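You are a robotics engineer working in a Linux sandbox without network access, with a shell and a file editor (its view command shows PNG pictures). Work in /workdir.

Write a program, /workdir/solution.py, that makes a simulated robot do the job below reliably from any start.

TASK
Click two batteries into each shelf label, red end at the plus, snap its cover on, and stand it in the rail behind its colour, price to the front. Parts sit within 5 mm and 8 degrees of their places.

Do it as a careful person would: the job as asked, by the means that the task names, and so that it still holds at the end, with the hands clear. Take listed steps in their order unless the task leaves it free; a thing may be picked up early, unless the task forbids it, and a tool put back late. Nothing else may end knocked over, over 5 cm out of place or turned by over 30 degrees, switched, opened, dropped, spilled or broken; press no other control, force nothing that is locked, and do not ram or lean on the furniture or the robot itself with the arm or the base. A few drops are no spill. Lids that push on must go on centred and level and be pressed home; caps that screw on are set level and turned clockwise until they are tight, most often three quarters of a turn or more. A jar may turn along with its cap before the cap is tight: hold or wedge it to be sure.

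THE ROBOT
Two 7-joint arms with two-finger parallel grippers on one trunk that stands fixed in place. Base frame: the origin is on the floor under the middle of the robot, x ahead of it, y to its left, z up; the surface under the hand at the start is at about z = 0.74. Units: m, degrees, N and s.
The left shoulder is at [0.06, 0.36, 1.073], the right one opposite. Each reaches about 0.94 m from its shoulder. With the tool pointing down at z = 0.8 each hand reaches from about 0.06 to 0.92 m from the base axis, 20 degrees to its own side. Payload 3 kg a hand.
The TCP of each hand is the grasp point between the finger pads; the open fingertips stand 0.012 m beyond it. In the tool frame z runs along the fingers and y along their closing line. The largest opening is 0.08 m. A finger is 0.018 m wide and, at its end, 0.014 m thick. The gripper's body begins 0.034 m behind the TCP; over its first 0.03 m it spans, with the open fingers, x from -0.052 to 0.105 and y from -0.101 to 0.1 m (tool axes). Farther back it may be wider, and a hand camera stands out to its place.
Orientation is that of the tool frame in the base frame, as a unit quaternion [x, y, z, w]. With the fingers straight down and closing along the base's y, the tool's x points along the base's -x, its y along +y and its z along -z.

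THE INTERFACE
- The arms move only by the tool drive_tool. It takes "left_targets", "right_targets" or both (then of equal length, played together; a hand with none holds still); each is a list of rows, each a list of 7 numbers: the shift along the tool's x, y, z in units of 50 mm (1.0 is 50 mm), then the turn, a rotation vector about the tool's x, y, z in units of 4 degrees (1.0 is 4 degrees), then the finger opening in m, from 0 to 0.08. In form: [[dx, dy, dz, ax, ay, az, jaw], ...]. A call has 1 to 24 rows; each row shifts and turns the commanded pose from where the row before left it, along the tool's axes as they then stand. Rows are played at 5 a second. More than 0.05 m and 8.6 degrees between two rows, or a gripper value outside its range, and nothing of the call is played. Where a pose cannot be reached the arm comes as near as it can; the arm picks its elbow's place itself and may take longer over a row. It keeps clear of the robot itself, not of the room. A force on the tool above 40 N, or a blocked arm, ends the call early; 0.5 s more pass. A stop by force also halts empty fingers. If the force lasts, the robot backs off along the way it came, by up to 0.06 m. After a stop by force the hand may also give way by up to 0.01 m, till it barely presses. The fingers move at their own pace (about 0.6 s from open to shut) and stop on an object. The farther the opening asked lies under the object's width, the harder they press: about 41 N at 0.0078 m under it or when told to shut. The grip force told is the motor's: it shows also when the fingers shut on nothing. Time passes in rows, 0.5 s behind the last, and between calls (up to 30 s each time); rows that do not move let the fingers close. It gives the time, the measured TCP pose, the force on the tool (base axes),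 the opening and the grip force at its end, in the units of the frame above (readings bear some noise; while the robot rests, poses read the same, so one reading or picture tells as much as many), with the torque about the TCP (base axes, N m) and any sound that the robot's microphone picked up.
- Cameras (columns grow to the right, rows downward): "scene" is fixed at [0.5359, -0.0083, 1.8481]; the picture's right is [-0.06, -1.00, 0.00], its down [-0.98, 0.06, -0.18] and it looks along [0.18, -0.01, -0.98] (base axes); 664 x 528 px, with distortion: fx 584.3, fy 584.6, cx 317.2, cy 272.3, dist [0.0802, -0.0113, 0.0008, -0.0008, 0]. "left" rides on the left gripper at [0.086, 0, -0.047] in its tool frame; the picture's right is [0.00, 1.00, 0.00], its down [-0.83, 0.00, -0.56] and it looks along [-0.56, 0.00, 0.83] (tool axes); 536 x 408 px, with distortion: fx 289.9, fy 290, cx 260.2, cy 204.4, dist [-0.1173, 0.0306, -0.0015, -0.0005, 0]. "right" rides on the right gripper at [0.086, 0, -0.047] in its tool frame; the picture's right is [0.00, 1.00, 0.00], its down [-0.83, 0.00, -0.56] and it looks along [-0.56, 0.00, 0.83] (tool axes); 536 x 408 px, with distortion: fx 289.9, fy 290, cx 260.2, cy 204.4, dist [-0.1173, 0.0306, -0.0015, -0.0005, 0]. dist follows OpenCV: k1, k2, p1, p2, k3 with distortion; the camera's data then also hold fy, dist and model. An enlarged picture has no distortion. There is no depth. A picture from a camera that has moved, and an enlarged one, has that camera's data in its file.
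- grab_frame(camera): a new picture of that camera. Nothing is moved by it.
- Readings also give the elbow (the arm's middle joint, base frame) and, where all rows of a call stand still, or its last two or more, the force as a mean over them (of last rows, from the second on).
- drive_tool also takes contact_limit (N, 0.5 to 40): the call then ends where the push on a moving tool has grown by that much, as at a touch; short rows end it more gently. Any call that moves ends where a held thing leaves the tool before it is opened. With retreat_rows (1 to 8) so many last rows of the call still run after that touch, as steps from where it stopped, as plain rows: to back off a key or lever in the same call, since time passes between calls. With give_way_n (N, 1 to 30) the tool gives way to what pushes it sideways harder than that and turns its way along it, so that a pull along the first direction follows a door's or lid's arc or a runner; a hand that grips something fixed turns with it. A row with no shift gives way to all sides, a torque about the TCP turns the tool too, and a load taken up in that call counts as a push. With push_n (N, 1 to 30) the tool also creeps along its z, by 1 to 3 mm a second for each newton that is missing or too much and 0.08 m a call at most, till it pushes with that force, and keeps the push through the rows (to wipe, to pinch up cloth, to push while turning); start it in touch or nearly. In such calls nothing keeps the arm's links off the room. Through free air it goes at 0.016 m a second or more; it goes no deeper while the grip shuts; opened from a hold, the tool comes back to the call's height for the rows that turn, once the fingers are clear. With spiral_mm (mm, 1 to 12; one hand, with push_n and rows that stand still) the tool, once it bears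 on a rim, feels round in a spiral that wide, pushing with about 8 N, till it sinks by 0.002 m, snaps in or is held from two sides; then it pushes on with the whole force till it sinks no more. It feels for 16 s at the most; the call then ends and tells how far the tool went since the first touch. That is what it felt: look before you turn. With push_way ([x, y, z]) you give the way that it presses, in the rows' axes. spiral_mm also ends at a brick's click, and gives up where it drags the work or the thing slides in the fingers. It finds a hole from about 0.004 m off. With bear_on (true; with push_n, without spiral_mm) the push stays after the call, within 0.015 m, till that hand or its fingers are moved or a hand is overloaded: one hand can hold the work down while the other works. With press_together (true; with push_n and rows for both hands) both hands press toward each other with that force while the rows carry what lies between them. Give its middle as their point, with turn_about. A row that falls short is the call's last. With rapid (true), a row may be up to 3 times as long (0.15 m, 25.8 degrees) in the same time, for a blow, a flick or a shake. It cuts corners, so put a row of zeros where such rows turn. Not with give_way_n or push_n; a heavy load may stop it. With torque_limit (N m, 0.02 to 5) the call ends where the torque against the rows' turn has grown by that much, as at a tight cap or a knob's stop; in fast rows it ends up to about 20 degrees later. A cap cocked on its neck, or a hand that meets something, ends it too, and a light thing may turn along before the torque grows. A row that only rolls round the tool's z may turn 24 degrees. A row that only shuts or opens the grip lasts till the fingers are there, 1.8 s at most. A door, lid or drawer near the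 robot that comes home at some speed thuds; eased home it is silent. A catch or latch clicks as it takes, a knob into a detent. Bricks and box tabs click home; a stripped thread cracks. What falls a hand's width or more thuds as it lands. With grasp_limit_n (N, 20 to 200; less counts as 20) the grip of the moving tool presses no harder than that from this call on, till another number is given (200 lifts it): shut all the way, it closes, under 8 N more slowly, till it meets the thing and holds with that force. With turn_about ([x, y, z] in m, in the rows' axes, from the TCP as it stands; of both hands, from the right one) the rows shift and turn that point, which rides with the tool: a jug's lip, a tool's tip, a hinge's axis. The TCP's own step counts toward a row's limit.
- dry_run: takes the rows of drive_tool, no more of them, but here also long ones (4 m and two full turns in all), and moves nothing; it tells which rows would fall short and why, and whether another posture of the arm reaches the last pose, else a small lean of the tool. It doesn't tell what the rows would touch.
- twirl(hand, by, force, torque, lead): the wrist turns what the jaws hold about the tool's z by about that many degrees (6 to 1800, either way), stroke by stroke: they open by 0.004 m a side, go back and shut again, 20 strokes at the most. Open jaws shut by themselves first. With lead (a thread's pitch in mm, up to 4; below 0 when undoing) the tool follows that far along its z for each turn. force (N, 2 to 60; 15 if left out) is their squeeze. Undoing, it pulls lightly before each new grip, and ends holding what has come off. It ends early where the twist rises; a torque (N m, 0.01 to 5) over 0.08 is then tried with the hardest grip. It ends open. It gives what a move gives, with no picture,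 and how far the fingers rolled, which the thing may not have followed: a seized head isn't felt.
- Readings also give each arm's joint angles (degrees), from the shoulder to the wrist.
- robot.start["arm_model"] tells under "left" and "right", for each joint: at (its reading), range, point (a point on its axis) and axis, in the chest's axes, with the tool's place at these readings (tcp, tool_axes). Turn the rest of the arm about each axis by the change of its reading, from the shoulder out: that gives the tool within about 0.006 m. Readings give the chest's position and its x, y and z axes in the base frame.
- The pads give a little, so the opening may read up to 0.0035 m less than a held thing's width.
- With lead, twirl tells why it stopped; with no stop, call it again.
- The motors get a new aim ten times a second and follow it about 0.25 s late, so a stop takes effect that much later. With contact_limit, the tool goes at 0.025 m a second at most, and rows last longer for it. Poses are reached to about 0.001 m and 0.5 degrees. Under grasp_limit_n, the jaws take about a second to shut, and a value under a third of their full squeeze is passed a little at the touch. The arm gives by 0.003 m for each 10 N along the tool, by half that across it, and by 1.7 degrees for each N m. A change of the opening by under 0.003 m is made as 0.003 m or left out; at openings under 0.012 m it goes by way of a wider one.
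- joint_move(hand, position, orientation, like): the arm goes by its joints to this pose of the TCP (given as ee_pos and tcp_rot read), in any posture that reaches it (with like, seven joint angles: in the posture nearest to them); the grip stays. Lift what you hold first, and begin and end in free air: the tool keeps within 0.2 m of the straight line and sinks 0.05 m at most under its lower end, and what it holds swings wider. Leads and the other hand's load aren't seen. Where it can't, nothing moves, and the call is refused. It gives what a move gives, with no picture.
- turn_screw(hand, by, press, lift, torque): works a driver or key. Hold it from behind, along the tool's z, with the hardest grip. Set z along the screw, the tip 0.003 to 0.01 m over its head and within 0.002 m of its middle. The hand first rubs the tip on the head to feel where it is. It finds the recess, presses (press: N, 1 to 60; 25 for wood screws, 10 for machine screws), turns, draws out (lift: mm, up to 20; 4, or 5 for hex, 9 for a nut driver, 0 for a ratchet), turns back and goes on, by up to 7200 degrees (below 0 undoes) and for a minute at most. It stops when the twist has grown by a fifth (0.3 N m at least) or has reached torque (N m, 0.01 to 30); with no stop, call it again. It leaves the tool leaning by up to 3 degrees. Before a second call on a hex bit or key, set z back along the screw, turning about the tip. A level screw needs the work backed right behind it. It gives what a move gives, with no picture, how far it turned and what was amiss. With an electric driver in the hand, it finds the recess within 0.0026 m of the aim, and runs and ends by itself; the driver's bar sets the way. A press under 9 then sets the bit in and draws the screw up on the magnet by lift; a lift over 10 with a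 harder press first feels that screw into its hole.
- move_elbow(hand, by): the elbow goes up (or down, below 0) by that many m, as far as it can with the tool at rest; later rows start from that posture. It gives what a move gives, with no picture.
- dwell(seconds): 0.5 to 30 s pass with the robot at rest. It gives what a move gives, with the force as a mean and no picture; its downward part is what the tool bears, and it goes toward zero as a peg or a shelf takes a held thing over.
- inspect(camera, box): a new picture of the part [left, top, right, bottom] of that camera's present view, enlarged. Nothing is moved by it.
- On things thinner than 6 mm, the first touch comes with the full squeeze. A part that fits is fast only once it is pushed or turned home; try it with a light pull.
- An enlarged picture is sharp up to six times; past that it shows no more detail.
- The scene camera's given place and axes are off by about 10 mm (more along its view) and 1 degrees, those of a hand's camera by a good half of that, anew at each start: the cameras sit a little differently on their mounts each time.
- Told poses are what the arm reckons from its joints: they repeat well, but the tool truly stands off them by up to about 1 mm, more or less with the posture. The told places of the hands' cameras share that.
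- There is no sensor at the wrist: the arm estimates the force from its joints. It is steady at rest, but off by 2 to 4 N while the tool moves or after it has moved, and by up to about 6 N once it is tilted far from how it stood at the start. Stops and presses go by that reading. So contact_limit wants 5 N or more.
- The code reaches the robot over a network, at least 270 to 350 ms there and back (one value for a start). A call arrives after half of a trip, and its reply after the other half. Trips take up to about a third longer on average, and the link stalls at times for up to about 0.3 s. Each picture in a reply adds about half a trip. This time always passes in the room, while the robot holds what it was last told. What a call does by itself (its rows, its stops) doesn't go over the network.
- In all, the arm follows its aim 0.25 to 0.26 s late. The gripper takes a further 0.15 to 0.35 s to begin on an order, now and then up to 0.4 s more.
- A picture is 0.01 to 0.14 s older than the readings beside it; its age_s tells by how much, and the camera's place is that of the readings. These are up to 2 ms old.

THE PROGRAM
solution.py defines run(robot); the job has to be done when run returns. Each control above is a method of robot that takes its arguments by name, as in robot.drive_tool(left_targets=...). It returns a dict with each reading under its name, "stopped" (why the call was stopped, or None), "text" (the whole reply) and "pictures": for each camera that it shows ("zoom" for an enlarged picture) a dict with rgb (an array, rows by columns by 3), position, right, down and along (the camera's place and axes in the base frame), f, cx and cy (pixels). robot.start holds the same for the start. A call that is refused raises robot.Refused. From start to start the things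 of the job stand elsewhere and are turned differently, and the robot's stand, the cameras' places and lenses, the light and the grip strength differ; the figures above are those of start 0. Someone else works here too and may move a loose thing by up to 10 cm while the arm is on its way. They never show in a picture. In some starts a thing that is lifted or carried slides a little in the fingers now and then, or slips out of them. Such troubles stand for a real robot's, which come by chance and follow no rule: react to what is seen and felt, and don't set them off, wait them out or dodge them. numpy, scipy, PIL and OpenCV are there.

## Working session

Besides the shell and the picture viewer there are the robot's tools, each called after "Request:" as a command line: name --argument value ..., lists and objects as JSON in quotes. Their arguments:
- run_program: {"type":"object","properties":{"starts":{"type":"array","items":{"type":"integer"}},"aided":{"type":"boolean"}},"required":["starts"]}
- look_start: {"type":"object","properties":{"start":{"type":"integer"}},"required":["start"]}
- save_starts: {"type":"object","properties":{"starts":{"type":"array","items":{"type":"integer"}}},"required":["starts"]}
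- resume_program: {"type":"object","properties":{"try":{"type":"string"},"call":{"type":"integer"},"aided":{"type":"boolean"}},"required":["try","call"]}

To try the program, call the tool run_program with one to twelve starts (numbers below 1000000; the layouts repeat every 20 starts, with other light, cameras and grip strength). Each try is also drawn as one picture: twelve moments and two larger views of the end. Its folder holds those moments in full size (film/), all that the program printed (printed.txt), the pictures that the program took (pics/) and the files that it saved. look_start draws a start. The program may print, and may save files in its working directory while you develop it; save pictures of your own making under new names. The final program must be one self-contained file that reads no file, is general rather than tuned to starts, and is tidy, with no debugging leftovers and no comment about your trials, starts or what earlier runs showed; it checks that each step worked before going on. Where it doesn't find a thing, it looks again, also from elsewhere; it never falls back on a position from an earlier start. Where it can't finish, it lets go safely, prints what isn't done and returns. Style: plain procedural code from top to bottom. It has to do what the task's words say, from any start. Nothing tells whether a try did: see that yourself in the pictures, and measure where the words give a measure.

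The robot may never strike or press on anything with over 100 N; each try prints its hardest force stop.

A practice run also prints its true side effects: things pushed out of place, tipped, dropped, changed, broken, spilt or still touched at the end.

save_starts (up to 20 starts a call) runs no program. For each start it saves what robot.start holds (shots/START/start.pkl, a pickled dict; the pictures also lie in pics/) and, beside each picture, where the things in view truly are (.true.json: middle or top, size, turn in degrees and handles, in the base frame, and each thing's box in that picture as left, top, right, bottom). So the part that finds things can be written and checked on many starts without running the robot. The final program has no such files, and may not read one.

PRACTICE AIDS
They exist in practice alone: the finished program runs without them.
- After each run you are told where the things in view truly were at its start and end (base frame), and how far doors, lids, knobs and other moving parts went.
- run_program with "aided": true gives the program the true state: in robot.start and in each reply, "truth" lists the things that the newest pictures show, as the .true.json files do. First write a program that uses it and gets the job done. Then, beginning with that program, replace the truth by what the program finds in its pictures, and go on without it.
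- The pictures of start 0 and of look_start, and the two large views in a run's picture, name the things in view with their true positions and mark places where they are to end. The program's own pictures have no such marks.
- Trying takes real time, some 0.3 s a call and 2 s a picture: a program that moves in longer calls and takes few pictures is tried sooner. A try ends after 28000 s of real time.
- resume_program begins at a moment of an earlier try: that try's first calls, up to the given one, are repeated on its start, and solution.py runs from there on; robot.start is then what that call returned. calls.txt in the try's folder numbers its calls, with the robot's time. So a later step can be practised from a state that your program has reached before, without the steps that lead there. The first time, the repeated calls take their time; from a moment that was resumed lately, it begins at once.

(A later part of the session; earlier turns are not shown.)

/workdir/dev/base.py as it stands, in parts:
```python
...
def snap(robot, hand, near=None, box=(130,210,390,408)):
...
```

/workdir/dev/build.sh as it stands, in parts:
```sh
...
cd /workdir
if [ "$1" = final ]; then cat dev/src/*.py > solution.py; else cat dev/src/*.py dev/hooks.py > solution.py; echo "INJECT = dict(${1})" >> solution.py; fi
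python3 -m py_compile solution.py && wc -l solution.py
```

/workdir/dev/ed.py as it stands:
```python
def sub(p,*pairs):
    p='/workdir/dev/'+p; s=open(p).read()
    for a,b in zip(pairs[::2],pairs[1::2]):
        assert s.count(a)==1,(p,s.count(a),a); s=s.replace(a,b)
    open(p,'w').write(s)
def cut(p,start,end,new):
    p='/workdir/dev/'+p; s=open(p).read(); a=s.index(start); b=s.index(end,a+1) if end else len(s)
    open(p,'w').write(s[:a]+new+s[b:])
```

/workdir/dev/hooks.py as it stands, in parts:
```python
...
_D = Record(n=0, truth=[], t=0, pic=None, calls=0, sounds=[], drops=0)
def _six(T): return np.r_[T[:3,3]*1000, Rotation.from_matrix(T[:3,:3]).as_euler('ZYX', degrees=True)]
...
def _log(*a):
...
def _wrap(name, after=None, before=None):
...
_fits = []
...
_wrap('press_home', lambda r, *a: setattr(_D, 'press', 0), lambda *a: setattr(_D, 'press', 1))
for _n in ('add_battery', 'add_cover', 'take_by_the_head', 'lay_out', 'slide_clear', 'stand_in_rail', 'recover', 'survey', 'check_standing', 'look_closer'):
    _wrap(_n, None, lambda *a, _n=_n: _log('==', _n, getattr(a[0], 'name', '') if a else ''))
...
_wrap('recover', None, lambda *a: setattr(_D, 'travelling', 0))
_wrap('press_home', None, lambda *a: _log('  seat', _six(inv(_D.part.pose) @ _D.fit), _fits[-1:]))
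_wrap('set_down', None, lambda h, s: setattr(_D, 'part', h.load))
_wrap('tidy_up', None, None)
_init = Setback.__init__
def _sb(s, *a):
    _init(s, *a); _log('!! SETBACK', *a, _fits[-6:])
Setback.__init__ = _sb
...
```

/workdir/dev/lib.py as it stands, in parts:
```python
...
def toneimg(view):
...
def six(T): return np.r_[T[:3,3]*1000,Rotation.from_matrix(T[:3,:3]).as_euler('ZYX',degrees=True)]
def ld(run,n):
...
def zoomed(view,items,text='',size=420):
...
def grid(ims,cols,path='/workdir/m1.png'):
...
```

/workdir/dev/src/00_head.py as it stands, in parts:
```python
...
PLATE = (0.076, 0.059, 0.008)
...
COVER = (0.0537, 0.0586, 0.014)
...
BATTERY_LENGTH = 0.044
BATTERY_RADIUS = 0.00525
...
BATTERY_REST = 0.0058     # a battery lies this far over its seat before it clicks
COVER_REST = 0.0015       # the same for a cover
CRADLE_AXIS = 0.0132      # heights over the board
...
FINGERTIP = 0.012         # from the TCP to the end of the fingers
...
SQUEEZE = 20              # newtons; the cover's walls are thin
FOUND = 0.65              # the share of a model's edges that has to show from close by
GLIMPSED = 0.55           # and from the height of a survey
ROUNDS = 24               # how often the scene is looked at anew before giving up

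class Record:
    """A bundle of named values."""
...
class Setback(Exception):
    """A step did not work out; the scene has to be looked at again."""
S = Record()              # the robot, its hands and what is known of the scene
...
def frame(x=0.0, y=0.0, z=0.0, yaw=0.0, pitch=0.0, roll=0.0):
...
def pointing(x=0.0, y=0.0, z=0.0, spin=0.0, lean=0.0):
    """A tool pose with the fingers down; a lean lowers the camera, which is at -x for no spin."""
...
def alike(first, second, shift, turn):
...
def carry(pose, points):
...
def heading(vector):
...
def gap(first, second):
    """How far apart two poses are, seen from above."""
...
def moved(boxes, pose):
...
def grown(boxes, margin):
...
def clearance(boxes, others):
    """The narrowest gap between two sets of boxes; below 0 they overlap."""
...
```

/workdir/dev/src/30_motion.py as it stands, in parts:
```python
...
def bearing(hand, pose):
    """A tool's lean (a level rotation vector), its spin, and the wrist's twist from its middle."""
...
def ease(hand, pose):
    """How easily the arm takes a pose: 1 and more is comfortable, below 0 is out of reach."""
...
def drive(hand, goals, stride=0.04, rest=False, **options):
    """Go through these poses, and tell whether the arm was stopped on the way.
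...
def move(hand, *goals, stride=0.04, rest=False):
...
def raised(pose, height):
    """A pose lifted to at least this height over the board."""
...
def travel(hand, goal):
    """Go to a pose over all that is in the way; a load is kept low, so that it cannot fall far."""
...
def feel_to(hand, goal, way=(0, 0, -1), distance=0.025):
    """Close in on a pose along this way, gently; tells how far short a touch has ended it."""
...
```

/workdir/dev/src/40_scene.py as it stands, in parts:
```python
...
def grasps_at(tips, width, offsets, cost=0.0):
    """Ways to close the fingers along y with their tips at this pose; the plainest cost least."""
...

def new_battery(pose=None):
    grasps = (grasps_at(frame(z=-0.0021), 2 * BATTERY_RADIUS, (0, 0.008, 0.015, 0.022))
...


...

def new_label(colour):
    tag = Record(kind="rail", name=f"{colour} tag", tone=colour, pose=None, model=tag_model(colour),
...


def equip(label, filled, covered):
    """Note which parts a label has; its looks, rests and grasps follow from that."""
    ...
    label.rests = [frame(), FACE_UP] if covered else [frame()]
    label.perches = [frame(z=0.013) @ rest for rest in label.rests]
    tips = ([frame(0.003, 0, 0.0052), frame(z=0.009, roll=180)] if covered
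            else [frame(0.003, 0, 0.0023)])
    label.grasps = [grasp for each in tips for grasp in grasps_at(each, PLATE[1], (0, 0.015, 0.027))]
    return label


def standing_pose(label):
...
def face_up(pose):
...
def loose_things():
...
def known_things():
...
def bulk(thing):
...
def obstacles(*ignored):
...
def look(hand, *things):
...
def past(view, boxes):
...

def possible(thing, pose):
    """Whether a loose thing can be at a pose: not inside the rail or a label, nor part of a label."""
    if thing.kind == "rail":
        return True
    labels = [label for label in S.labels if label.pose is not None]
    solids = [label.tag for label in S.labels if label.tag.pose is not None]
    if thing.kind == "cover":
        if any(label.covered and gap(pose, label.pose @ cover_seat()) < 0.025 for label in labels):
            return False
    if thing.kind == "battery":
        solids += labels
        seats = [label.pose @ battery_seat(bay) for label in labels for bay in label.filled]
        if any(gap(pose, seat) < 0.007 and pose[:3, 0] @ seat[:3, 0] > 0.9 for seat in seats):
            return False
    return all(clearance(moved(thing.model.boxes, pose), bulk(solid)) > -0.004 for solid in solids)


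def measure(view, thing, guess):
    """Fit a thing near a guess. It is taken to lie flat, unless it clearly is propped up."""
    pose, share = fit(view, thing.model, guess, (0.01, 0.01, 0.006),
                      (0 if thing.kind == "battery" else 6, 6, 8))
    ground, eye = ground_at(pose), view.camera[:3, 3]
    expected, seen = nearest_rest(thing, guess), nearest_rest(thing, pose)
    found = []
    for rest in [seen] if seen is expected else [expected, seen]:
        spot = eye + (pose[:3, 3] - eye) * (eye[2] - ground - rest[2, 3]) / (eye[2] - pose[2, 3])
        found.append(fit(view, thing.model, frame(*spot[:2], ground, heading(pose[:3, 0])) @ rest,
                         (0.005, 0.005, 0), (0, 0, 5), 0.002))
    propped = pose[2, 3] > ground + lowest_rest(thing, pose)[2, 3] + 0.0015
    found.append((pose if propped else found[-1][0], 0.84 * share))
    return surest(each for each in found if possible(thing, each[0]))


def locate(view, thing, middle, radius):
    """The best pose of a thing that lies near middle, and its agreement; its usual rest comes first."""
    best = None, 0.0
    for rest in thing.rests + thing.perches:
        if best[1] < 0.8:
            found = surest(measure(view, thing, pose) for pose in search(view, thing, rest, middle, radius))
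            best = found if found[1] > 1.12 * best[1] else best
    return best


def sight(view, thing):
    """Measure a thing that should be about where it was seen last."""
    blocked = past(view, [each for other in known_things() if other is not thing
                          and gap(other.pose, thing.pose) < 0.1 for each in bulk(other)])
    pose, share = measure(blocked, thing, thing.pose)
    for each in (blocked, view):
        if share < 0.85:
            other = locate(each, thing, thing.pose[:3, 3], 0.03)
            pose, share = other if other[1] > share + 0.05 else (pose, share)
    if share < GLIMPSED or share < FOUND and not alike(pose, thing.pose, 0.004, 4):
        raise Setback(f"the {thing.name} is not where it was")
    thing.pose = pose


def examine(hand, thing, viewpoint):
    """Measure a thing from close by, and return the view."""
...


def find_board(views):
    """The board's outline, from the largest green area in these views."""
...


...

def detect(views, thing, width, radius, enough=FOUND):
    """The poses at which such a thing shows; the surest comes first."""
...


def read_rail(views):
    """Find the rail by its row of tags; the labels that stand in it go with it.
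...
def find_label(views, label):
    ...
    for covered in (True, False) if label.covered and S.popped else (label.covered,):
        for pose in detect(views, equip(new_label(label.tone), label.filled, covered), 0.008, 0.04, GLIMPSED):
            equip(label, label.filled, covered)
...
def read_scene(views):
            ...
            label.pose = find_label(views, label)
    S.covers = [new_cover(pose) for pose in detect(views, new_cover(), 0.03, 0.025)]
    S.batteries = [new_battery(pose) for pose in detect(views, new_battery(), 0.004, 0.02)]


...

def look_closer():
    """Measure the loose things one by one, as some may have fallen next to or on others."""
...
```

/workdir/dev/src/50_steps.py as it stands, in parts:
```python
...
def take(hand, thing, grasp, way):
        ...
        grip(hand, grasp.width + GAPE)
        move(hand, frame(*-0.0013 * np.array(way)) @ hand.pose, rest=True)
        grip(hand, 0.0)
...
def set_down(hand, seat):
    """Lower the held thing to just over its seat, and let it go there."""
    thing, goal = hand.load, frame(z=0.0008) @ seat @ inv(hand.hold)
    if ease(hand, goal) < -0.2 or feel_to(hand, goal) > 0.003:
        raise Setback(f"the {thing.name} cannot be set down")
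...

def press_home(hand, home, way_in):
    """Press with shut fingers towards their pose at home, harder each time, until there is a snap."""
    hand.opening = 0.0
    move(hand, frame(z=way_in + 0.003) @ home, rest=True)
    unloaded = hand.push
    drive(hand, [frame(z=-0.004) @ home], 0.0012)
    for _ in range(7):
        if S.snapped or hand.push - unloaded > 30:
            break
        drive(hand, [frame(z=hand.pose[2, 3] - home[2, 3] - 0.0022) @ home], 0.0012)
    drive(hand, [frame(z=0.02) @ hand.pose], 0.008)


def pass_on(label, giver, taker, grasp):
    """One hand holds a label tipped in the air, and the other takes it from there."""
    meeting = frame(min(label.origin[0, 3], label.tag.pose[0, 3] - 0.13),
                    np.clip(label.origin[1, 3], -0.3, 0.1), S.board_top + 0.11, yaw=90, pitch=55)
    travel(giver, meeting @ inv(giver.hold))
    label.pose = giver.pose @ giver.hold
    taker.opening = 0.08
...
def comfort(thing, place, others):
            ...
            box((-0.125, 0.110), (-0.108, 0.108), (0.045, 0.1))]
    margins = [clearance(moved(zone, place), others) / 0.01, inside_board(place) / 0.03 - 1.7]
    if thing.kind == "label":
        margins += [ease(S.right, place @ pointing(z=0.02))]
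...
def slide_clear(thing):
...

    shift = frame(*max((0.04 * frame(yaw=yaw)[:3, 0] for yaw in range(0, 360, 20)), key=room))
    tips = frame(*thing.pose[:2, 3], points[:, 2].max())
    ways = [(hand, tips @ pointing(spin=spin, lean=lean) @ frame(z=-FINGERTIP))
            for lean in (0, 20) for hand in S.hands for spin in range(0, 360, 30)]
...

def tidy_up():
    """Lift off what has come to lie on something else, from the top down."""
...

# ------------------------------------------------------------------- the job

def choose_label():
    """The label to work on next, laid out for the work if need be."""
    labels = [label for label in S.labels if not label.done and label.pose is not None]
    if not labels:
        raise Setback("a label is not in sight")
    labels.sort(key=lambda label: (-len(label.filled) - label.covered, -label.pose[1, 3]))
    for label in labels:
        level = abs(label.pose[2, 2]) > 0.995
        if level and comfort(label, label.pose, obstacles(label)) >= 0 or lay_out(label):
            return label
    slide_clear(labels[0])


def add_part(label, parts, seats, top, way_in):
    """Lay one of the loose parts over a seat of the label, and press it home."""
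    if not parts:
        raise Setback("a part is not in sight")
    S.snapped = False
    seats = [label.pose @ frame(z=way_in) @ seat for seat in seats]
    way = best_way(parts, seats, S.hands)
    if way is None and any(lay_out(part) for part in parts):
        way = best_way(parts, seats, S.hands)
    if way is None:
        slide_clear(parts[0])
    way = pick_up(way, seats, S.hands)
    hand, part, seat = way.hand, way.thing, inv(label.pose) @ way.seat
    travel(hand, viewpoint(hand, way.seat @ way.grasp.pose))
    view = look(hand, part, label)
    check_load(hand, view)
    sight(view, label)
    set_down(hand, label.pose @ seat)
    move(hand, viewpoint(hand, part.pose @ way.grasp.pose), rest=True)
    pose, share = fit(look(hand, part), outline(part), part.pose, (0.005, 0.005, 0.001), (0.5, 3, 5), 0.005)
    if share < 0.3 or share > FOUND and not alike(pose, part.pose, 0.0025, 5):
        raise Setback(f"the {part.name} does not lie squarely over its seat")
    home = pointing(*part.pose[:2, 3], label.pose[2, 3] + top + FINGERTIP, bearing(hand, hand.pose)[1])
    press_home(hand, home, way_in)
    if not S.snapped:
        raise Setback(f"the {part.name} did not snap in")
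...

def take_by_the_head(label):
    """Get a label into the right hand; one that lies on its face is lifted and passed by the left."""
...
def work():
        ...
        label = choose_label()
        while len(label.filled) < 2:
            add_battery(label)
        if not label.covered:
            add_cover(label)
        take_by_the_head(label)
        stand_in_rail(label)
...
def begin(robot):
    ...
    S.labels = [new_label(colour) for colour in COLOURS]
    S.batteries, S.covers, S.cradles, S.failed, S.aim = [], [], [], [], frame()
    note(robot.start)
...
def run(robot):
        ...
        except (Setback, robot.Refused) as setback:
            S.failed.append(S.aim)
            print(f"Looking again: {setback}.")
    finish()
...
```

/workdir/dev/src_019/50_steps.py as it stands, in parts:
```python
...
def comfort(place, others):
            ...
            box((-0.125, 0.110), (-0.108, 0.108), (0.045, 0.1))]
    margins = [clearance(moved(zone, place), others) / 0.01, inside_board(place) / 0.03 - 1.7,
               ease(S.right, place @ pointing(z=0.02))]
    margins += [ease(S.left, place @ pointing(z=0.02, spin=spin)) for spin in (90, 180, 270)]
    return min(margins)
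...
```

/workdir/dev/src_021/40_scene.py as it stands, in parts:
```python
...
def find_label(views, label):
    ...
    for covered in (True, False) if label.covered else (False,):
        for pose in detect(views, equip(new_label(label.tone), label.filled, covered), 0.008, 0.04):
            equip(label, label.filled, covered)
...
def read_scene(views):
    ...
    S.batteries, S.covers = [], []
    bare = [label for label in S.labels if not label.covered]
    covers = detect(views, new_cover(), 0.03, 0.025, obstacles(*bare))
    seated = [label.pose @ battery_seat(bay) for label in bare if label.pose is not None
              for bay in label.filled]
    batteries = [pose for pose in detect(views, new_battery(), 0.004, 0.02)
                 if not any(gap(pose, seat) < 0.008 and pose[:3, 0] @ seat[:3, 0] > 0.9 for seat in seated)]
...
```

View /workdir/m1.png

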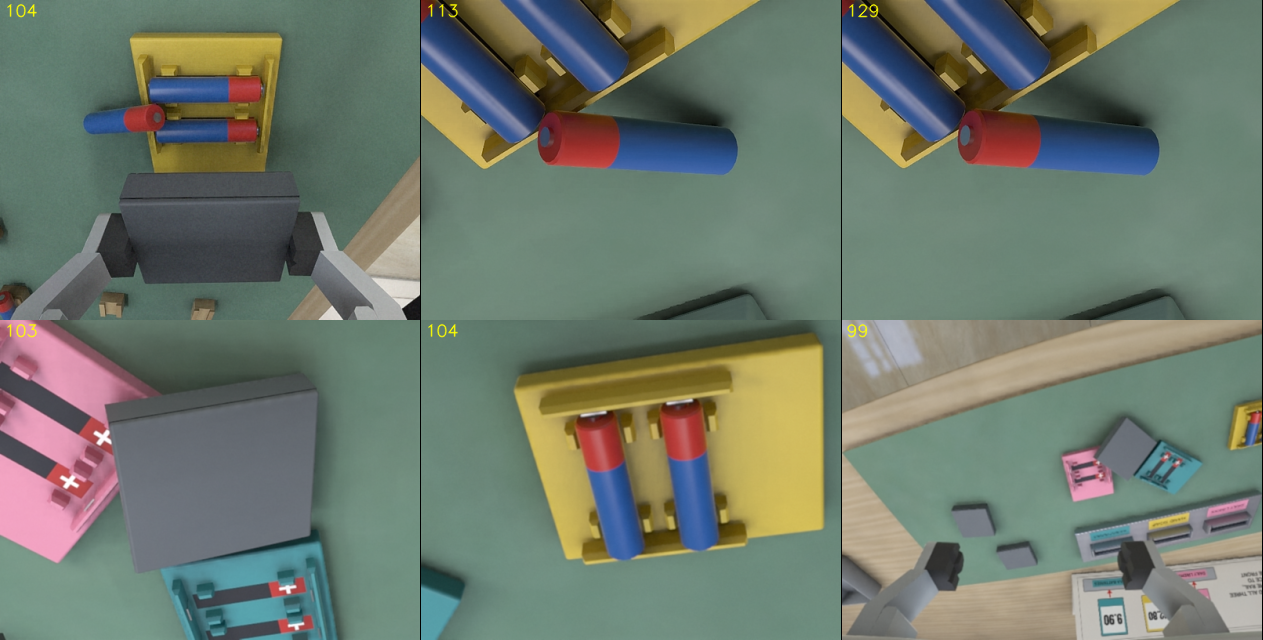

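```bash
cd /workdir/dev; rm -rf src_030; cp -r src src_030; python3 - <<'E'
from ed import *
F='src/40_scene.py'
sub('src/00_head.py','''FOUND = 0.65              # the share of a model's edges that has to show from close by
GLIMPSED = 0.55           # and from the height of a survey
''','''SURE = 0.8                # the share of a model's edges that leaves no doubt,
FOUND = 0.65              # that has to show from close by,
GLIMPSED = 0.55           # and that is worth a closer look
''')
cut(F,'def new_battery(pose=None):','def new_label(','''def tipped(model, rests, pitches, rolls=()):
    """These rests, tipped either way by these angles, with the lowest edge on the ground."""
    tips = [frame(pitch=each) for each in pitches] + [frame(roll=each) for each in rolls]
    turns = [way @ rest for tip in tips for way in (tip, inv(tip)) for rest in rests]
    return [frame(z=-carry(turn, model.edges["point"])[:, 2].min()) @ turn for turn in turns]


def new_battery(pose=None):
    model, tips = battery_model(), frame(z=-0.0013)
    grasps = (grasps_at(tips, 2 * BATTERY_RADIUS, (0, 0.008, 0.015, 0.022))
              + grasps_at(frame(roll=16) @ tips, 2 * BATTERY_RADIUS, (0, 0.008), 0.3)
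              + grasps_at(frame(roll=-16) @ tips, 2 * BATTERY_RADIUS, (0, 0.008), 0.3)
              + grasps_at(frame(z=-0.0025, yaw=90), BATTERY_LENGTH + 0.001, (0, 0.0055), 0.5))
    heights = CRADLE_AXIS, BATTERY_RADIUS, PLATE[2] + BATTERY_RADIUS + BATTERY_REST
    return Record(kind="battery", name="battery", tone="blue", pose=pose, model=model, turn=180, grasps=grasps,
                  rests=[frame(z=height) for height in heights], perches=tipped(model, [frame()], (16, 32)))


def new_cover(pose=None):
    grasps = [grasp for height, cost in ((0.0032, 0), (0.007, 0.3), (0.01, 0.6))
              for yaw, width in ((0, COVER[1]), (90, COVER[0]))
              for grasp in grasps_at(frame(z=height, yaw=yaw), width, (0, 0.012, 0.022), cost + yaw / 900)]
    return Record(kind="cover", name="cover", tone="slate", pose=pose, model=cover_top_model(), turn=90,
                  rests=[frame()], grasps=grasps,
                  perches=[frame(z=0.013)] + tipped(cover_model(), [frame()], (16,), (16,)))


''')
sub(F,'''    label.perches = [frame(z=0.013) @ rest for rest in label.rests]
''','''    angles = (18, 50, 85) if covered else (16,)
    label.perches = ([frame(z=0.013) @ rest for rest in label.rests]
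                     + tipped(label.model, label.rests, angles, angles))
''','''    tips = ([frame(0.003, 0, 0.0052), frame(z=0.009, roll=180)] if covered
            else [frame(0.003, 0, 0.0023)])
    label.grasps = [grasp for each in tips for grasp in grasps_at(each, PLATE[1], (0, 0.015, 0.027))]
''','''    tips = ([frame(0.003, 0, 0.0052), frame(z=0.009, roll=180)] if covered
            else [frame(0.003, 0, 0.0023)])
    label.grasps = [grasp for each in tips for grasp in grasps_at(each, PLATE[1], (0, 0.015, 0.027))]
    if not covered:
        label.grasps += grasps_at(tips[0] @ frame(z=0.0022), PLATE[1], (0, 0.015, 0.027), 0.5)
''')
cut(F,'def measure(view, thing, guess):','def examine(','''def measure(view, thing, guess):
    """Fit a thing near a guess. It is taken to lie flat, unless it clearly is propped up."""
    pose, share = fit(view, thing.model, guess, (0.01, 0.01, 0.006),
                      (0 if thing.kind == "battery" else 6, 6, 8))
    ground, rest, eye = ground_at(pose), nearest_rest(thing, pose), view.camera[:3, 3]
    spot = eye + (pose[:3, 3] - eye) * (eye[2] - ground - rest[2, 3]) / (eye[2] - pose[2, 3])
    lying = fit(view, thing.model, frame(*spot[:2], ground, heading(pose[:3, 0])) @ rest,
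                (0.005, 0.005, 0), (0, 0, 5), 0.002)
    propped = pose[2, 3] > ground + lowest_rest(thing, pose)[2, 3] + 0.0015
    choices = [lying, (pose, share) if propped else (lying[0], 0.84 * share)]
    if lying[1] < 0.84 * share:
        choices.reverse()
    return next((each for each in choices if possible(thing, each[0])), (None, 0.0))


def locate(view, thing, rests, middle, radius):
    """The best pose of a thing that lies near middle, and its agreement; earlier rests come first."""
    best = None, 0.0
    for rest in rests:
        if best[1] < SURE:
            found = surest(measure(view, thing, pose) for pose in search(view, thing, rest, middle, radius))
            best = found if found[1] > 1.08 * best[1] else best
    return best


def sight(view, thing):
    """Measure a thing that should be about where it was seen last."""
    blocked = past(view, [each for other in known_things() if other is not thing
                          and gap(other.pose, thing.pose) < 0.1 for each in bulk(other)])
    pose, share = measure(blocked, thing, thing.pose)
    for each, rests in ((blocked, thing.rests), (blocked, thing.perches), (view, thing.rests)):
        if share < (FOUND + 0.1 if rests is thing.perches else SURE + 0.05):
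            other = locate(each, thing, rests, thing.pose[:3, 3], 0.03)
            pose, share = other if other[1] > share + 0.05 else (pose, share)
    if share < GLIMPSED or share < FOUND and not alike(pose, thing.pose, 0.004, 4):
        raise Setback(f"the {thing.name} is not where it was")
    thing.pose = pose


''')
cut(F,'def detect(','def read_rail(','''def detect(views, thing, width, radius, wanted=1):
    """The poses at which such things show, the surest first; doubtful ones count if too few are sure."""
    spots = [(view, middle) for view in views for middle in blobs(view, thing.tone, width)]
    found = []
    for rests in (thing.rests, thing.perches):
        for view, middle in spots:
            if not any(share > SURE and norm(pose[:2, 3] - middle) < radius for pose, share in found):
                found.append(locate(view, thing, rests, middle, radius))
        poses, shares = [], []
        for pose, share in sorted(found, key=lambda each: -each[1]):
            if share > GLIMPSED and all(gap(pose, other) > width + 0.012 for other in poses):
                poses.append(pose)
                shares.append(share)
        if sum(share > SURE - 0.05 for share in shares) >= wanted:
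            return poses[:wanted]
    return poses


''')
sub(F,'0.008, 0.04, GLIMPSED):','0.008, 0.04):',
'''    S.covers = [new_cover(pose) for pose in detect(views, new_cover(), 0.03, 0.025)]
    S.batteries = [new_battery(pose) for pose in detect(views, new_battery(), 0.004, 0.02)]
''','''    bare = [label for label in S.labels if not label.covered]
    empty_bays = sum(2 - len(label.filled) for label in bare)
    S.covers = [new_cover(pose) for pose in detect(views, new_cover(), 0.03, 0.025, len(bare))]
    S.batteries = [new_battery(pose) for pose in detect(views, new_battery(), 0.004, 0.02, empty_bays)]
''')
s=open(F).read(); s=s[:s.index('def look_closer():')]+'''def overlook(thing):
    """The nearer hand for a thing, and a pose from which its camera sees it."""
    hand = S.left if thing.pose[1, 3] > 0 else S.right
    outward = heading(thing.pose[:3, 3] - hand.shoulder)
    back = max(0.01, norm(thing.pose[:2, 3] - hand.shoulder[:2]) - 0.76)
    return hand, pointing(*thing.pose[:2, 3], S.board_top + 0.1, outward) @ frame(back, yaw=20 * S.variation)


def look_closer():
    """Measure the loose things one by one, as some may have fallen next to or on others."""
    for thing in sorted(loose_things(), key=lambda each: (each.kind != "label", each.pose[1, 3])):
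        hand, above = overlook(thing)
        try:
            view = examine(hand, thing, above)
            if thing.kind == "label":
                check_parts(view, thing)
        except Setback:
            S.batteries, S.covers = ([each for each in parts if each is not thing]
                                     for parts in (S.batteries, S.covers))
'''
s=s.replace('def find_board(views):','''def check_parts(view, label):
    """Strike off the parts that a label is seen to lack."""
    share = agreement(view, label.model, label.pose)
    for filled in () if face_up(label.pose) else ([0, 1], [0], [1], []):
        if (set(filled) <= set(label.filled)
                and agreement(view, label_model(label.tone, filled), label.pose) > share + 0.1):
            equip(label, filled, False)
            raise Setback(f"a part has come off the {label.name}")


def find_board(views):''')
open(F,'w').write(s)

G='src/50_steps.py'
sub(G,'-0.0013 * np.array(way)','-0.002 * np.array(way)',
'''    thing, goal = hand.load, frame(z=0.0008) @ seat @ inv(hand.hold)
    if ease(hand, goal) < -0.2 or feel_to(hand, goal) > 0.003:''','''    thing, S.aim = hand.load, frame(z=0.0006) @ seat @ inv(hand.hold)
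    if ease(hand, S.aim) < -0.2 or feel_to(hand, S.aim) > 0.003:''',
'''    margins = [clearance(moved(zone, place), others) / 0.01, inside_board(place) / 0.03 - 1.7]
''','''    margins = [clearance(moved(zone, place), others) / 0.01, inside_board(place) / 0.03 - 1.7,
               1.9 - sum(gap(place, aim) < 0.035 for aim in S.failed)]
''',
'''    shift = frame(*max((0.04 * frame(yaw=yaw)[:3, 0] for yaw in range(0, 360, 20)), key=room))
    tips = frame(*thing.pose[:2, 3], points[:, 2].max())
''','''    if abs(thing.pose[2, 2]) < 0.5:       # it stands on an edge, and is laid over this way
        yaws = heading(thing.pose[:3, 2]) + np.array([0, 180])
    else:
        yaws = np.arange(0, 360, 90) + 30 * S.variation
    shift = frame(*max((0.04 * frame(yaw=yaw)[:3, 0] for yaw in yaws), key=room))
    top = points[points[:, 2] > points[:, 2].max() - 0.004]
    tips = frame(*top[:, :2].mean(axis=0), top[:, 2].max())
''')
cut(G,'def press_home(','def pass_on(','''def press_home(hand, home, way_in):
    """Press with shut fingers towards their pose at home, harder each time, until there is a snap.

    Tells whether the part is home; one with a long way in may also have been there already.
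    """
    hand.opening, S.snapped = 0.0, False
    move(hand, raised(home, 0.06), frame(z=way_in + 0.003) @ home, rest=True)
    unloaded = hand.push
    drive(hand, [frame(z=-0.004) @ home], 0.0012)
    for _ in range(7):
        if S.snapped or hand.push - unloaded > 30:
            break
        drive(hand, [frame(z=hand.pose[2, 3] - home[2, 3] - 0.0022) @ home], 0.0012)
    left_over = hand.pose[2, 3] - home[2, 3]
    drive(hand, [frame(z=0.02) @ hand.pose], 0.008)
    return S.snapped or -0.003 < left_over < way_in - 0.0045


''')
cut(G,'def tidy_up():','def take_by_the_head(','''# ------------------------------------------------------------------- the job

def sockets(label):
    """The places for a label's next part, each with the poses in which a part lies ready over it."""
    if len(label.filled) < 2:
        return [Record(parts=S.batteries, filled=label.filled + [bay], covered=False,
                       top=PLATE[2] + 2 * BATTERY_RADIUS, way_in=BATTERY_REST,
                       seats=[battery_seat(bay) @ frame(z=BATTERY_REST, roll=roll) for roll in (0, 12, -12)])
                for bay in (0, 1) if bay not in label.filled]
    if not label.covered:
        return [Record(parts=S.covers, filled=label.filled, covered=True,
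                       top=PLATE[2] + COVER[2], way_in=COVER_REST,
                       seats=[cover_seat() @ frame(z=COVER_REST, yaw=yaw) for yaw in (0, 180)])]
    return []


def lies_ready(part, label, socket):
    """Whether a part lies squarely over a socket, the right way round."""
    offsets = [inv(label.pose @ seat) @ part.pose for seat in socket.seats]
    return any(gap(offset, frame()) < 0.0025 and offset[2, 3] < 0.003 and abs(heading(offset[:3, 0])) < 5
               for offset in offsets)


def bring_part(label, socket):
    """Lay one of the loose parts over a socket; returns the way it was carried."""
    if not socket.parts:
        raise Setback("a part is not in sight")
    seats = [label.pose @ seat for seat in socket.seats]
    way = best_way(socket.parts, seats, S.hands)
    if way is None and any(lay_out(part) for part in socket.parts):
        way = best_way(socket.parts, seats, S.hands)
    if way is None:
        slide_clear(socket.parts[0])
    way = pick_up(way, seats, S.hands)
    hand, seat = way.hand, inv(label.pose) @ way.seat
    travel(hand, viewpoint(hand, way.seat @ way.grasp.pose))
    view = look(hand, way.thing, label)
    check_load(hand, view)
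    sight(view, label)
    set_down(hand, label.pose @ seat)
    return way


def press_in(hand, above, part, label, socket):
    """Look from above at a part that lies over its socket, press it home, and look again."""
    S.aim = part.pose
    socket.parts.remove(part)
    label.model = joined([label.model, placed(outline(part), socket.seats[0])])
    view = examine(hand, label, above)
    seat = label.pose @ socket.seats[0]
    part.pose, share = fit(view, outline(part), seat, (0.005, 0.005, 0.002), (0.5, 3, 5), 0.005)
    if share < 0.3 or share > FOUND and not lies_ready(part, label, socket):
        raise Setback(f"the {part.name} does not lie squarely over its seat")
    S.aim = pointing(*seat[:2, 3], label.pose[2, 3] + socket.top + FINGERTIP, bearing(hand, hand.pose)[1])
    if not press_home(hand, S.aim, socket.way_in):
        raise Setback(f"the {part.name} did not snap in")
    equip(label, socket.filled, socket.covered)
    hand.opening = 0.08
    check_parts(examine(hand, label, viewpoint(hand, S.aim)), label)


def tidy_up():
    """Press home what lies ready over its socket, and lift off what else lies on something."""
    look_closer()
    for label in S.labels:
        for socket in sockets(label) if label.pose is not None else ():
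            for part in socket.parts:
                if lies_ready(part, label, socket) and gap(part.pose, S.failed[-1]) > 0.004:
                    press_in(*overlook(part), part, label, socket)
                    return tidy_up()
    things = sorted(filter(perched, loose_things()), key=lambda thing: -bulk(thing)[0][0][2, 3])
    for thing in things:
        if not lay_out(thing, grown(bulk(thing), 0.02)):
            slide_clear(thing)
    if things:
        survey()
        look_closer()


def choose_label():
    """The label to work on next, laid out for the work if need be."""
    labels = [label for label in S.labels if not label.done and label.pose is not None]
    if not labels:
        raise Setback("a label is not in sight")
    labels.sort(key=lambda label: (-len(label.filled) - label.covered, -label.pose[1, 3]))
    for label in labels:
        level = abs(label.pose[2, 2]) > 0.995
        if level and comfort(label, label.pose, obstacles(label)) >= 0 or lay_out(label):
            return label
    slide_clear(labels[0])


''')
sub(G,'''        while len(label.filled) < 2:
            add_battery(label)
        if not label.covered:
            add_cover(label)
''','''        while sockets(label):
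            socket = sockets(label)[0]
            way = bring_part(label, socket)
            press_in(way.hand, viewpoint(way.hand, way.thing.pose @ way.grasp.pose), way.thing, label, socket)
''','S.failed, S.aim = [], [], [], [], frame()','S.failed, S.aim = [], [], [], [frame()], frame()',
'''            S.failed.append(S.aim)
''','''            S.failed, S.aim = S.failed + [S.aim], frame()
''')
E
grep -h "press z" ../runs/028_start29/log.txt | sed 's/  */ /g' | head -24 | paste - - - 
```

```text
[73 190s] press z 787.5 F 1.8	[74 193s] press z 781.8 F 10.0	[75 195s] press z 781.7 F 13.6
[76 196s] press z 778.9 F 11.6	[77 198s] press z 791.8 F 1.2	[98 230s] press z 787.9 F 2.1
[99 233s] press z 780.2 F 10.7	[100 235s] press z 794.2 F -0.5	[124 275s] press z 787.2 F 2.1
[125 277s] press z 782.9 F 8.5	[126 279s] press z 782.7 F 11.4	[127 280s] press z 782.5 F 14.4
[128 281s] press z 782.4 F 17.1	[129 283s] press z 782.3 F 21.8	[130 284s] press z 781.4 F 25.8
[131 285s] press z 787.2 F 1.5	[202 414s] press z 788.3 F 1.0	[203 417s] press z 779.0 F 7.6
[204 419s] press z 795.4 F 1.5	[225 452s] press z 788.4 F 2.2	[226 455s] press z 778.8 F 7.5
[227 456s] press z 794.5 F 2.0	[250 497s] press z 787.0 F 1.1	[251 499s] press z 782.6 F 9.8
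```

```bash
cd /workdir/dev; python3 - <<'E'
from ed import *
sub('hooks.py',"('add_battery', 'add_cover', 'take_by","('bring_part', 'take_by",
"""_wrap('press_home', None, lambda *a: _log('  seat', _six(inv(_D.part.pose) @ _D.fit), _fits[-1:]))
_wrap('set_down', None, lambda h, s: setattr(_D, 'part', h.load))
_wrap('tidy_up', None, None)
""","""_wrap('press_home', None, lambda *a: _log('  seat', _six(inv(_D.pi[3].pose @ _D.pi[4].seats[0]) @ _D.fit), _fits[-1:]))
_wrap('press_in', None, lambda *a: (setattr(_D, 'pi', a), _log('== press_in', a[2].name, a[3].name)))
_wrap('grip', lambda r, h, o: _log('  closed to', h.width) if o == 0 else None)
_D.last = []
def _stop(*a):
    if len(_D.last) >= 5 and len(set(_D.last[-5:])) == 1: raise RuntimeError('looping')
_wrap('survey', None, _stop)
""","""_log('!! SETBACK', *a, _fits[-6:])""","""_log('!! SETBACK', *a, _fits[-6:]); _D.last += [a[0]] * (a[0] != 'the battery is not where it was')""")
E
cat > t31.py <<'E'
exec(open('t18.py').read().split("if __name__")[0])
import re
def prep(run,n,state={}):
    init(run[1]%20); v=ld(run,n)
    for l in S.labels:
        l.pose=v.things.get(l.name); l.tag.pose=v.things.get(l.tag.name)
        if l.tone in state: equip(l,*state[l.tone])
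    return v
def test(v,t):
    t0=time.time(); g=six(t.pose)
    try: sight(v,t); print(g,'->',six(t.pose),'%.2f %.1fs'%(agreement(v,t.model,t.pose),time.time()-t0))
    except Setback as e: print(g,e)
    name={'battery':'battery','cover':'battery cover'}.get(t.kind,'shelf label')
    tr=min([x for x in v.d['truth'] if x['name']==name],key=lambda x:norm(np.array(x['centre'])-t.pose[:3,3])); print('   truth',tr['centre'],tr['yaw'],tr['tilt'])
def near(v,k,xy): return min([p for kk,p in v.d['things'] if kk==k],key=lambda p:norm(p[:2,3]-xy))
if __name__=='__main__':
    for n in (113,129):
        v=prep((30,34),n,dict(yellow=([0,1],False))); test(v,new_battery(near(v,'battery',(0.572,0.1))))
    v=prep((30,35),103); c=new_cover(near(v,'cover',(0.655,-0.163))); test(v,c)
    S.covers=[c]; w=best_way([c],[frame(0.64,-0.33,0.748)],S.hands); print(w and (w.margin,six(w.grasp.pose)))
    L=open('/workdir/runs/030_start31/log.txt').read(); n=int(re.search(r'\[92 \d+s\] look (\d+)',L).group(1))
    v=prep((30,31),n); test(v,new_battery(near(v,'battery',(0.595,-0.168))))
    v=prep((30,33),147,dict(pink=([0],False))); b=new_battery(near(v,'battery',(0.519,0.043))); test(v,b)
    S.batteries=[b]; w=best_way([b],[frame(0.54,-0.2,0.753)],S.hands); print(w and (w.margin,six(w.grasp.pose)))
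    for run,ns,ref,st in (((18,8),(1,2,3,4),25,{}),((30,35),(97,98,99,100),90,dict(yellow=([0,1],False,False))),((30,34),(105,106,107,108),100,dict(yellow=([0,1],False,False)))):
        offline(run,ns,ref,st); print([six(b.pose)[:5].round().tolist() for b in S.batteries])
E
python3 t31.py
```

```text
[ 571.3    99.77  761.42 -114.53    0.      0.  ] -> [ 581.43  100.3   753.47 -134.34   -0.      0.  ] 0.28 1.5s
   truth [0.572, 0.101, 0.761] -143.0 109
[ 572.     99.33  761.42 -112.76    0.     -0.  ] the battery is not where it was
   truth [0.572, 0.101, 0.761] -143.0 108
[ 656.76 -163.49  753.65   40.16   -0.19  -14.03] -> [ 655.82 -164.05  755.83   39.85   -0.57  -15.5 ] 0.94 0.1s
   truth [0.654, -0.162, 0.762] -50.0 16
(1.0, array([ -0.,   0.,  19., 180.,   0., 180.]))
[ 595.92 -169.05  761.38  178.52   -0.     -0.  ] -> [ 596.84 -165.43  761.38  177.98   -0.     -0.  ] 0.88 0.6s
   truth [0.594, -0.166, 0.767] 178.0 12
[518.67  42.84 767.   176.11  -0.     0.  ] -> [519.52  42.95 767.   175.7   -0.     0.  ] 0.86 0.1s
   truth [0.519, 0.045, 0.767] 176.0 24
(np.float64(0.5704436001594312), array([-26.1 ,   0.  ,  12.98,  -0.  , -20.  , 180.  ]))
(18, 8) (1, 2, 3, 4) cal 21.0s ('teal', 'yellow', 'pink') batt 6 labels [True, True, True] covers [[443.0, -358.0, 749.0, 0.0], [604.0, -351.0, 749.0, 76.0], [522.0, -510.0, 749.0, -58.0]] rail [ 601.67 -100.79  761.14    1.04]
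[[534.0, 259.0, 762.0, 90.0, -0.0], [624.0, 156.0, 754.0, 90.0, 0.0], [541.0, 157.0, 754.0, -91.0, 0.0], [454.0, 260.0, 762.0, -90.0, 0.0], [458.0, 155.0, 754.0, 90.0, 0.0], [615.0, 260.0, 762.0, -90.0, 0.0]]
(30, 35) (97, 98, 99, 100) cal 45.9s ('teal', 'yellow', 'pink') batt 4 labels [True, True, True] covers [[812.0, -357.0, 756.0, 86.0], [722.0, -396.0, 748.0, 80.0], [657.0, -163.0, 754.0, 40.0]] rail [ 802.39 -101.03  760.22    0.14]
[[740.0, 261.0, 753.0, 91.0, -0.0], [740.0, 160.0, 753.0, -91.0, 0.0], [812.0, 161.0, 761.0, 89.0, 0.0], [812.0, 261.0, 761.0, -88.0, 0.0]]
(30, 34) (105, 106, 107, 108) cal 40.4s ('teal', 'yellow', 'pink') batt 4 labels [True, True, True] covers [[585.0, -437.0, 748.0, -72.0], [673.0, -309.0, 748.0, -1.0], [550.0, 12.0, 751.0, 79.0]] rail [650.21 -51.29 760.72   0.1 ]
[[661.0, 309.0, 761.0, -90.0, -0.0], [661.0, 207.0, 761.0, 89.0, 0.0], [575.0, -274.0, 753.0, -180.0, -0.0], [578.0, 93.0, 753.0, -116.0, -0.0]]
```

```bash
cd /workdir/dev; cat > t32.py <<'E'
exec(open('t31.py').read().split("if __name__")[0])
ims=[]
v=prep((30,34),113,dict(yellow=([0,1],False))); b=new_battery(near(v,'battery',(0.572,0.1)))
for rest in b.rests+b.perches:
    for p in search(v,b,rest,b.pose[:3,3],0.03):
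        f=fit(v,b.model,p,(0.01,0.01,0.006),(0,6,8)); print(six(p)[:5],six(f[0])[:5],'%.2f'%f[1],possible(b,f[0]))
        if f[1]>0.75 and not ims: ims.append(zoomed(v,[(b.model,f[0])]))
ims.append(cv2.resize(toneimg(v),(420,420)))
L=open('/workdir/runs/030_start31/log.txt').read(); n=int(re.search(r'\[92 \d+s\] look (\d+)',L).group(1))
v=prep((30,31),n); b=new_battery(near(v,'battery',(0.595,-0.168))); print()
for rest in b.rests:
    for p in search(v,b,rest,b.pose[:3,3],0.03)[:1]:
        f=fit(v,b.model,p,(0.01,0.01,0.006),(0,6,8)); print(six(p)[:5],six(f[0])[:5],'%.2f'%f[1],possible(b,f[0]))
ims.append(zoomed(v,[(b.model,f[0])]))
grid(ims,3)
E
python3 t32.py
```

```text
Traceback (most recent call last):
  File "/workdir/dev/t32.py", line 1, in <module>
    exec(open('t31.py').read().split("if __name__")[0])
    ~~~~^^^^^^^^^^^^^^^^^^^^^^^^^^^^^^^^^^^^^^^^^^^^^^^
  File "<string>", line 1
    exec(open('t18.py').read().split("
                                     ^
SyntaxError: unterminated string literal (detected at line 1)
```

View /workdir/m1.png

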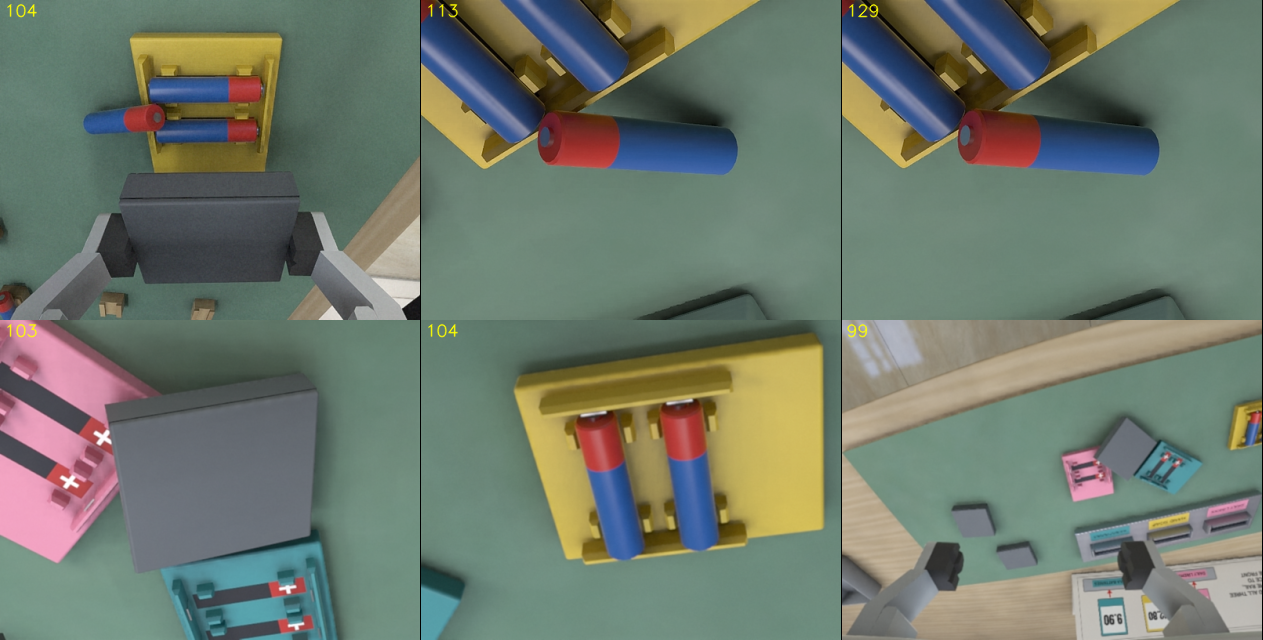

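```bash
cd /workdir/dev; python3 - <<'E'
a=open('t18.py').read().split("if __name__")[0]
b=open('t31.py').read().split('\n',1)[1].split("if __name__")[0]
open('lib2.py','w').write(a+b)
t=open('t31.py').read(); open('t31.py','w').write("exec(open('lib2.py').read())\nif __name__"+t.rsplit("if __name__",1)[1])
t=open('t32.py').read(); open('t32.py','w').write("exec(open('lib2.py').read())\n"+t.split('\n',1)[1])
E
python3 t32.py
```

```text
[ 574.3   104.27  761.42 -120.      0.  ] [ 575.03  102.95  759.32 -122.55   -1.91] 0.41 True
[550.3   83.27 761.42  24.     0.  ] [547.37  86.88 767.27  24.18  -2.75] 0.35 True
[ 580.3   101.27  753.47 -120.      0.  ] [ 585.12   98.85  747.01 -123.4    -2.74] 0.56 True
[554.8   78.77 753.47  18.     0.  ] [553.44  76.84 752.86  11.03  -0.65] 0.58 False
[ 569.8   107.27  767.27 -120.      0.  ] [ 572.86  104.53  762.41 -125.32   -5.05] 0.50 True
[545.8   86.27 767.27  24.     0.  ] [546.9   87.25 768.18  22.93  -3.42] 0.39 True
[ 574.3    99.77  759.   -108.     16.  ] [ 579.32   96.6   751.84 -110.31   16.95] 0.56 True
[550.3   80.27 759.     6.    16.  ] [551.25  78.42 756.07   2.8   13.66] 0.60 False
[ 574.3   101.27  759.   -138.    -16.  ] [ 573.76  101.03  759.44 -142.61  -23.05] 0.73 False
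[551.8   81.77 759.    36.   -16.  ] [548.57  85.73 766.32  29.84 -16.54] 0.31 False
[569.8  101.27 763.9  -90.    32.  ] [567.74 101.35 765.45 -90.57  30.22] 0.54 True
[577.3  113.27 763.9   24.    32.  ] [587.4  107.83 749.98  22.98  34.46] 0.48 True
[ 571.3   102.77  763.9  -150.    -32.  ] [ 572.37  101.68  761.18 -143.7   -24.06] 0.78 False
[548.8   83.27 763.9   42.   -32.  ] [551.    84.46 763.26  38.67 -28.63] 0.38 False

[ 597.42 -164.55  761.38 -180.      0.  ] [ 594.25 -165.59  765.01  178.19   -2.01] 0.86 True
[ 603.42 -164.55  753.43  174.      0.  ] [ 594.88 -165.55  764.1   178.1    -1.48] 0.86 True
[ 592.92 -164.55  767.23 -180.      0.  ] [ 593.83 -165.62  765.61  178.26   -2.36] 0.86 True
```

View /workdir/m1.png

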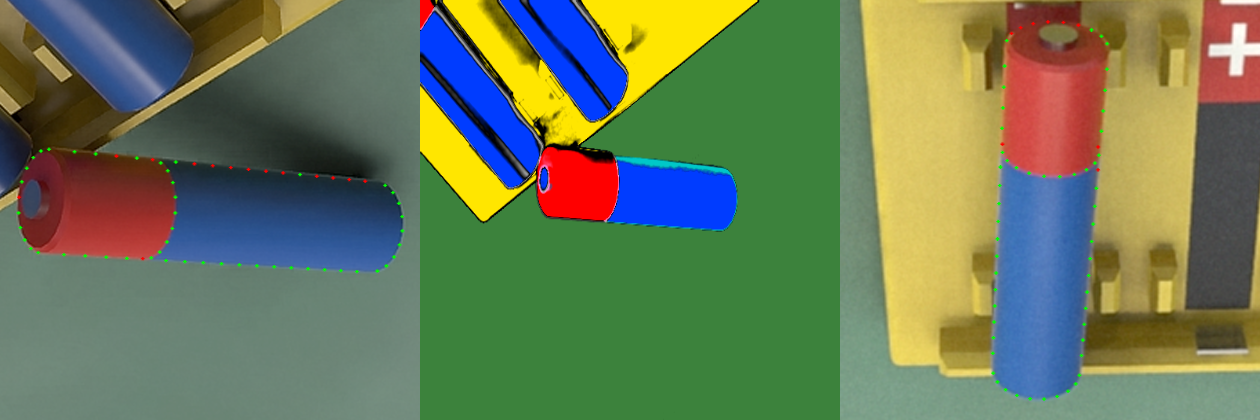

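```bash
cd /workdir/dev; python3 - <<'E'
from ed import *
F='src/40_scene.py'
cut(F,'def possible(thing, pose):','def measure(','''def possible(thing, pose):
    """Whether a loose thing can be at a pose: not inside the rail or a label, nor part of a label."""
    for label in S.labels if thing.kind != "rail" else ():
        if label.tag.pose is not None and clearance(moved(thing.model.boxes, pose), bulk(label.tag)) < -0.004:
            return False
        if label.pose is None:
            continue
        if thing.kind == "cover" and label.covered and gap(pose, label.pose @ cover_seat()) < 0.025:
            return False
        if thing.kind == "battery":
            seats = [label.pose @ battery_seat(bay) for bay in label.filled]
            if (any(gap(pose, seat) < 0.007 and pose[:3, 0] @ seat[:3, 0] > 0.9 for seat in seats)
                    or clearance([(pose, np.zeros(3))], bulk(label)[:1]) < 0):
                return False
    return True


''')
sub(F,'''    ground, rest, eye = ground_at(pose), nearest_rest(thing, pose), view.camera[:3, 3]
''','''    ground, eye = ground_at(pose), view.camera[:3, 3]
    rest = nearest_rest(thing, pose if eye[2] < ground + 0.2 else guess)     # heights show only from close by
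''','''    blocked = past(view, [each for other in known_things() if other is not thing
                          and gap(other.pose, thing.pose) < 0.1 for each in bulk(other)])
''','''    near = [other for other in known_things() if other is not thing and gap(other.pose, thing.pose) < 0.1]
    blocked = past(view, [each for other in near if thing.kind != "battery" for each in bulk(other)])
''')
E
python3 t31.py
```

```text
[ 571.3    99.77  761.42 -114.53    0.      0.  ] -> [ 573.76  101.03  759.44 -142.61  -23.05    1.54] 0.73 1.6s
   truth [0.572, 0.101, 0.761] -143.0 109
[ 572.     99.33  761.42 -112.76    0.     -0.  ] -> [ 573.51  100.92  759.63 -142.67  -22.94    1.56] 0.78 1.5s
   truth [0.572, 0.101, 0.761] -143.0 108
[ 656.76 -163.49  753.65   40.16   -0.19  -14.03] -> [ 655.82 -164.05  755.83   39.85   -0.57  -15.5 ] 0.94 0.1s
   truth [0.654, -0.162, 0.762] -50.0 16
(1.0, array([ -0.,   0.,  19., 180.,   0., 180.]))
[ 595.92 -169.05  761.38  178.52   -0.     -0.  ] -> [ 596.84 -165.43  761.38  177.98   -0.     -0.  ] 0.88 0.2s
   truth [0.594, -0.166, 0.767] 178.0 12
[518.67  42.84 767.   176.11  -0.     0.  ] -> [519.54  42.94 767.   175.7   -0.     0.  ] 0.86 0.1s
   truth [0.519, 0.045, 0.767] 176.0 24
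(np.float64(0.5716739354921989), array([-26.1 ,   0.  ,  12.98,  -0.  , -20.  , 180.  ]))
(18, 8) (1, 2, 3, 4) cal 24.8s ('teal', 'yellow', 'pink') batt 6 labels [True, True, True] covers [[443.0, -358.0, 749.0, 0.0], [604.0, -351.0, 749.0, 76.0], [522.0, -510.0, 749.0, -58.0]] rail [ 601.67 -100.79  761.14    1.04]
[[534.0, 259.0, 762.0, 90.0, -0.0], [454.0, 260.0, 762.0, -90.0, 0.0], [458.0, 155.0, 754.0, 90.0, 0.0], [614.0, 159.0, 762.0, 90.0, 0.0], [615.0, 260.0, 762.0, -90.0, 0.0], [534.0, 160.0, 762.0, -91.0, 0.0]]
(30, 35) (97, 98, 99, 100) cal 58.6s ('teal', 'yellow', 'pink') batt 4 labels [True, True, True] covers [[812.0, -357.0, 756.0, 86.0], [722.0, -396.0, 748.0, 80.0], [657.0, -163.0, 754.0, 40.0]] rail [ 802.39 -101.03  760.22    0.14]
[[732.0, 260.0, 761.0, 92.0, -0.0], [733.0, 162.0, 761.0, -91.0, -0.0], [812.0, 161.0, 761.0, 89.0, 0.0], [812.0, 261.0, 761.0, -88.0, 0.0]]
(30, 34) (105, 106, 107, 108) cal 45.7s ('teal', 'yellow', 'pink') batt 4 labels [True, True, True] covers [[585.0, -437.0, 748.0, -72.0], [673.0, -309.0, 748.0, -1.0], [550.0, 12.0, 751.0, 79.0]] rail [650.21 -51.29 760.72   0.1 ]
[[661.0, 309.0, 761.0, -90.0, -0.0], [661.0, 207.0, 761.0, 89.0, 0.0], [569.0, -270.0, 761.0, 180.0, -0.0], [578.0, 93.0, 753.0, -116.0, -0.0]]
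```

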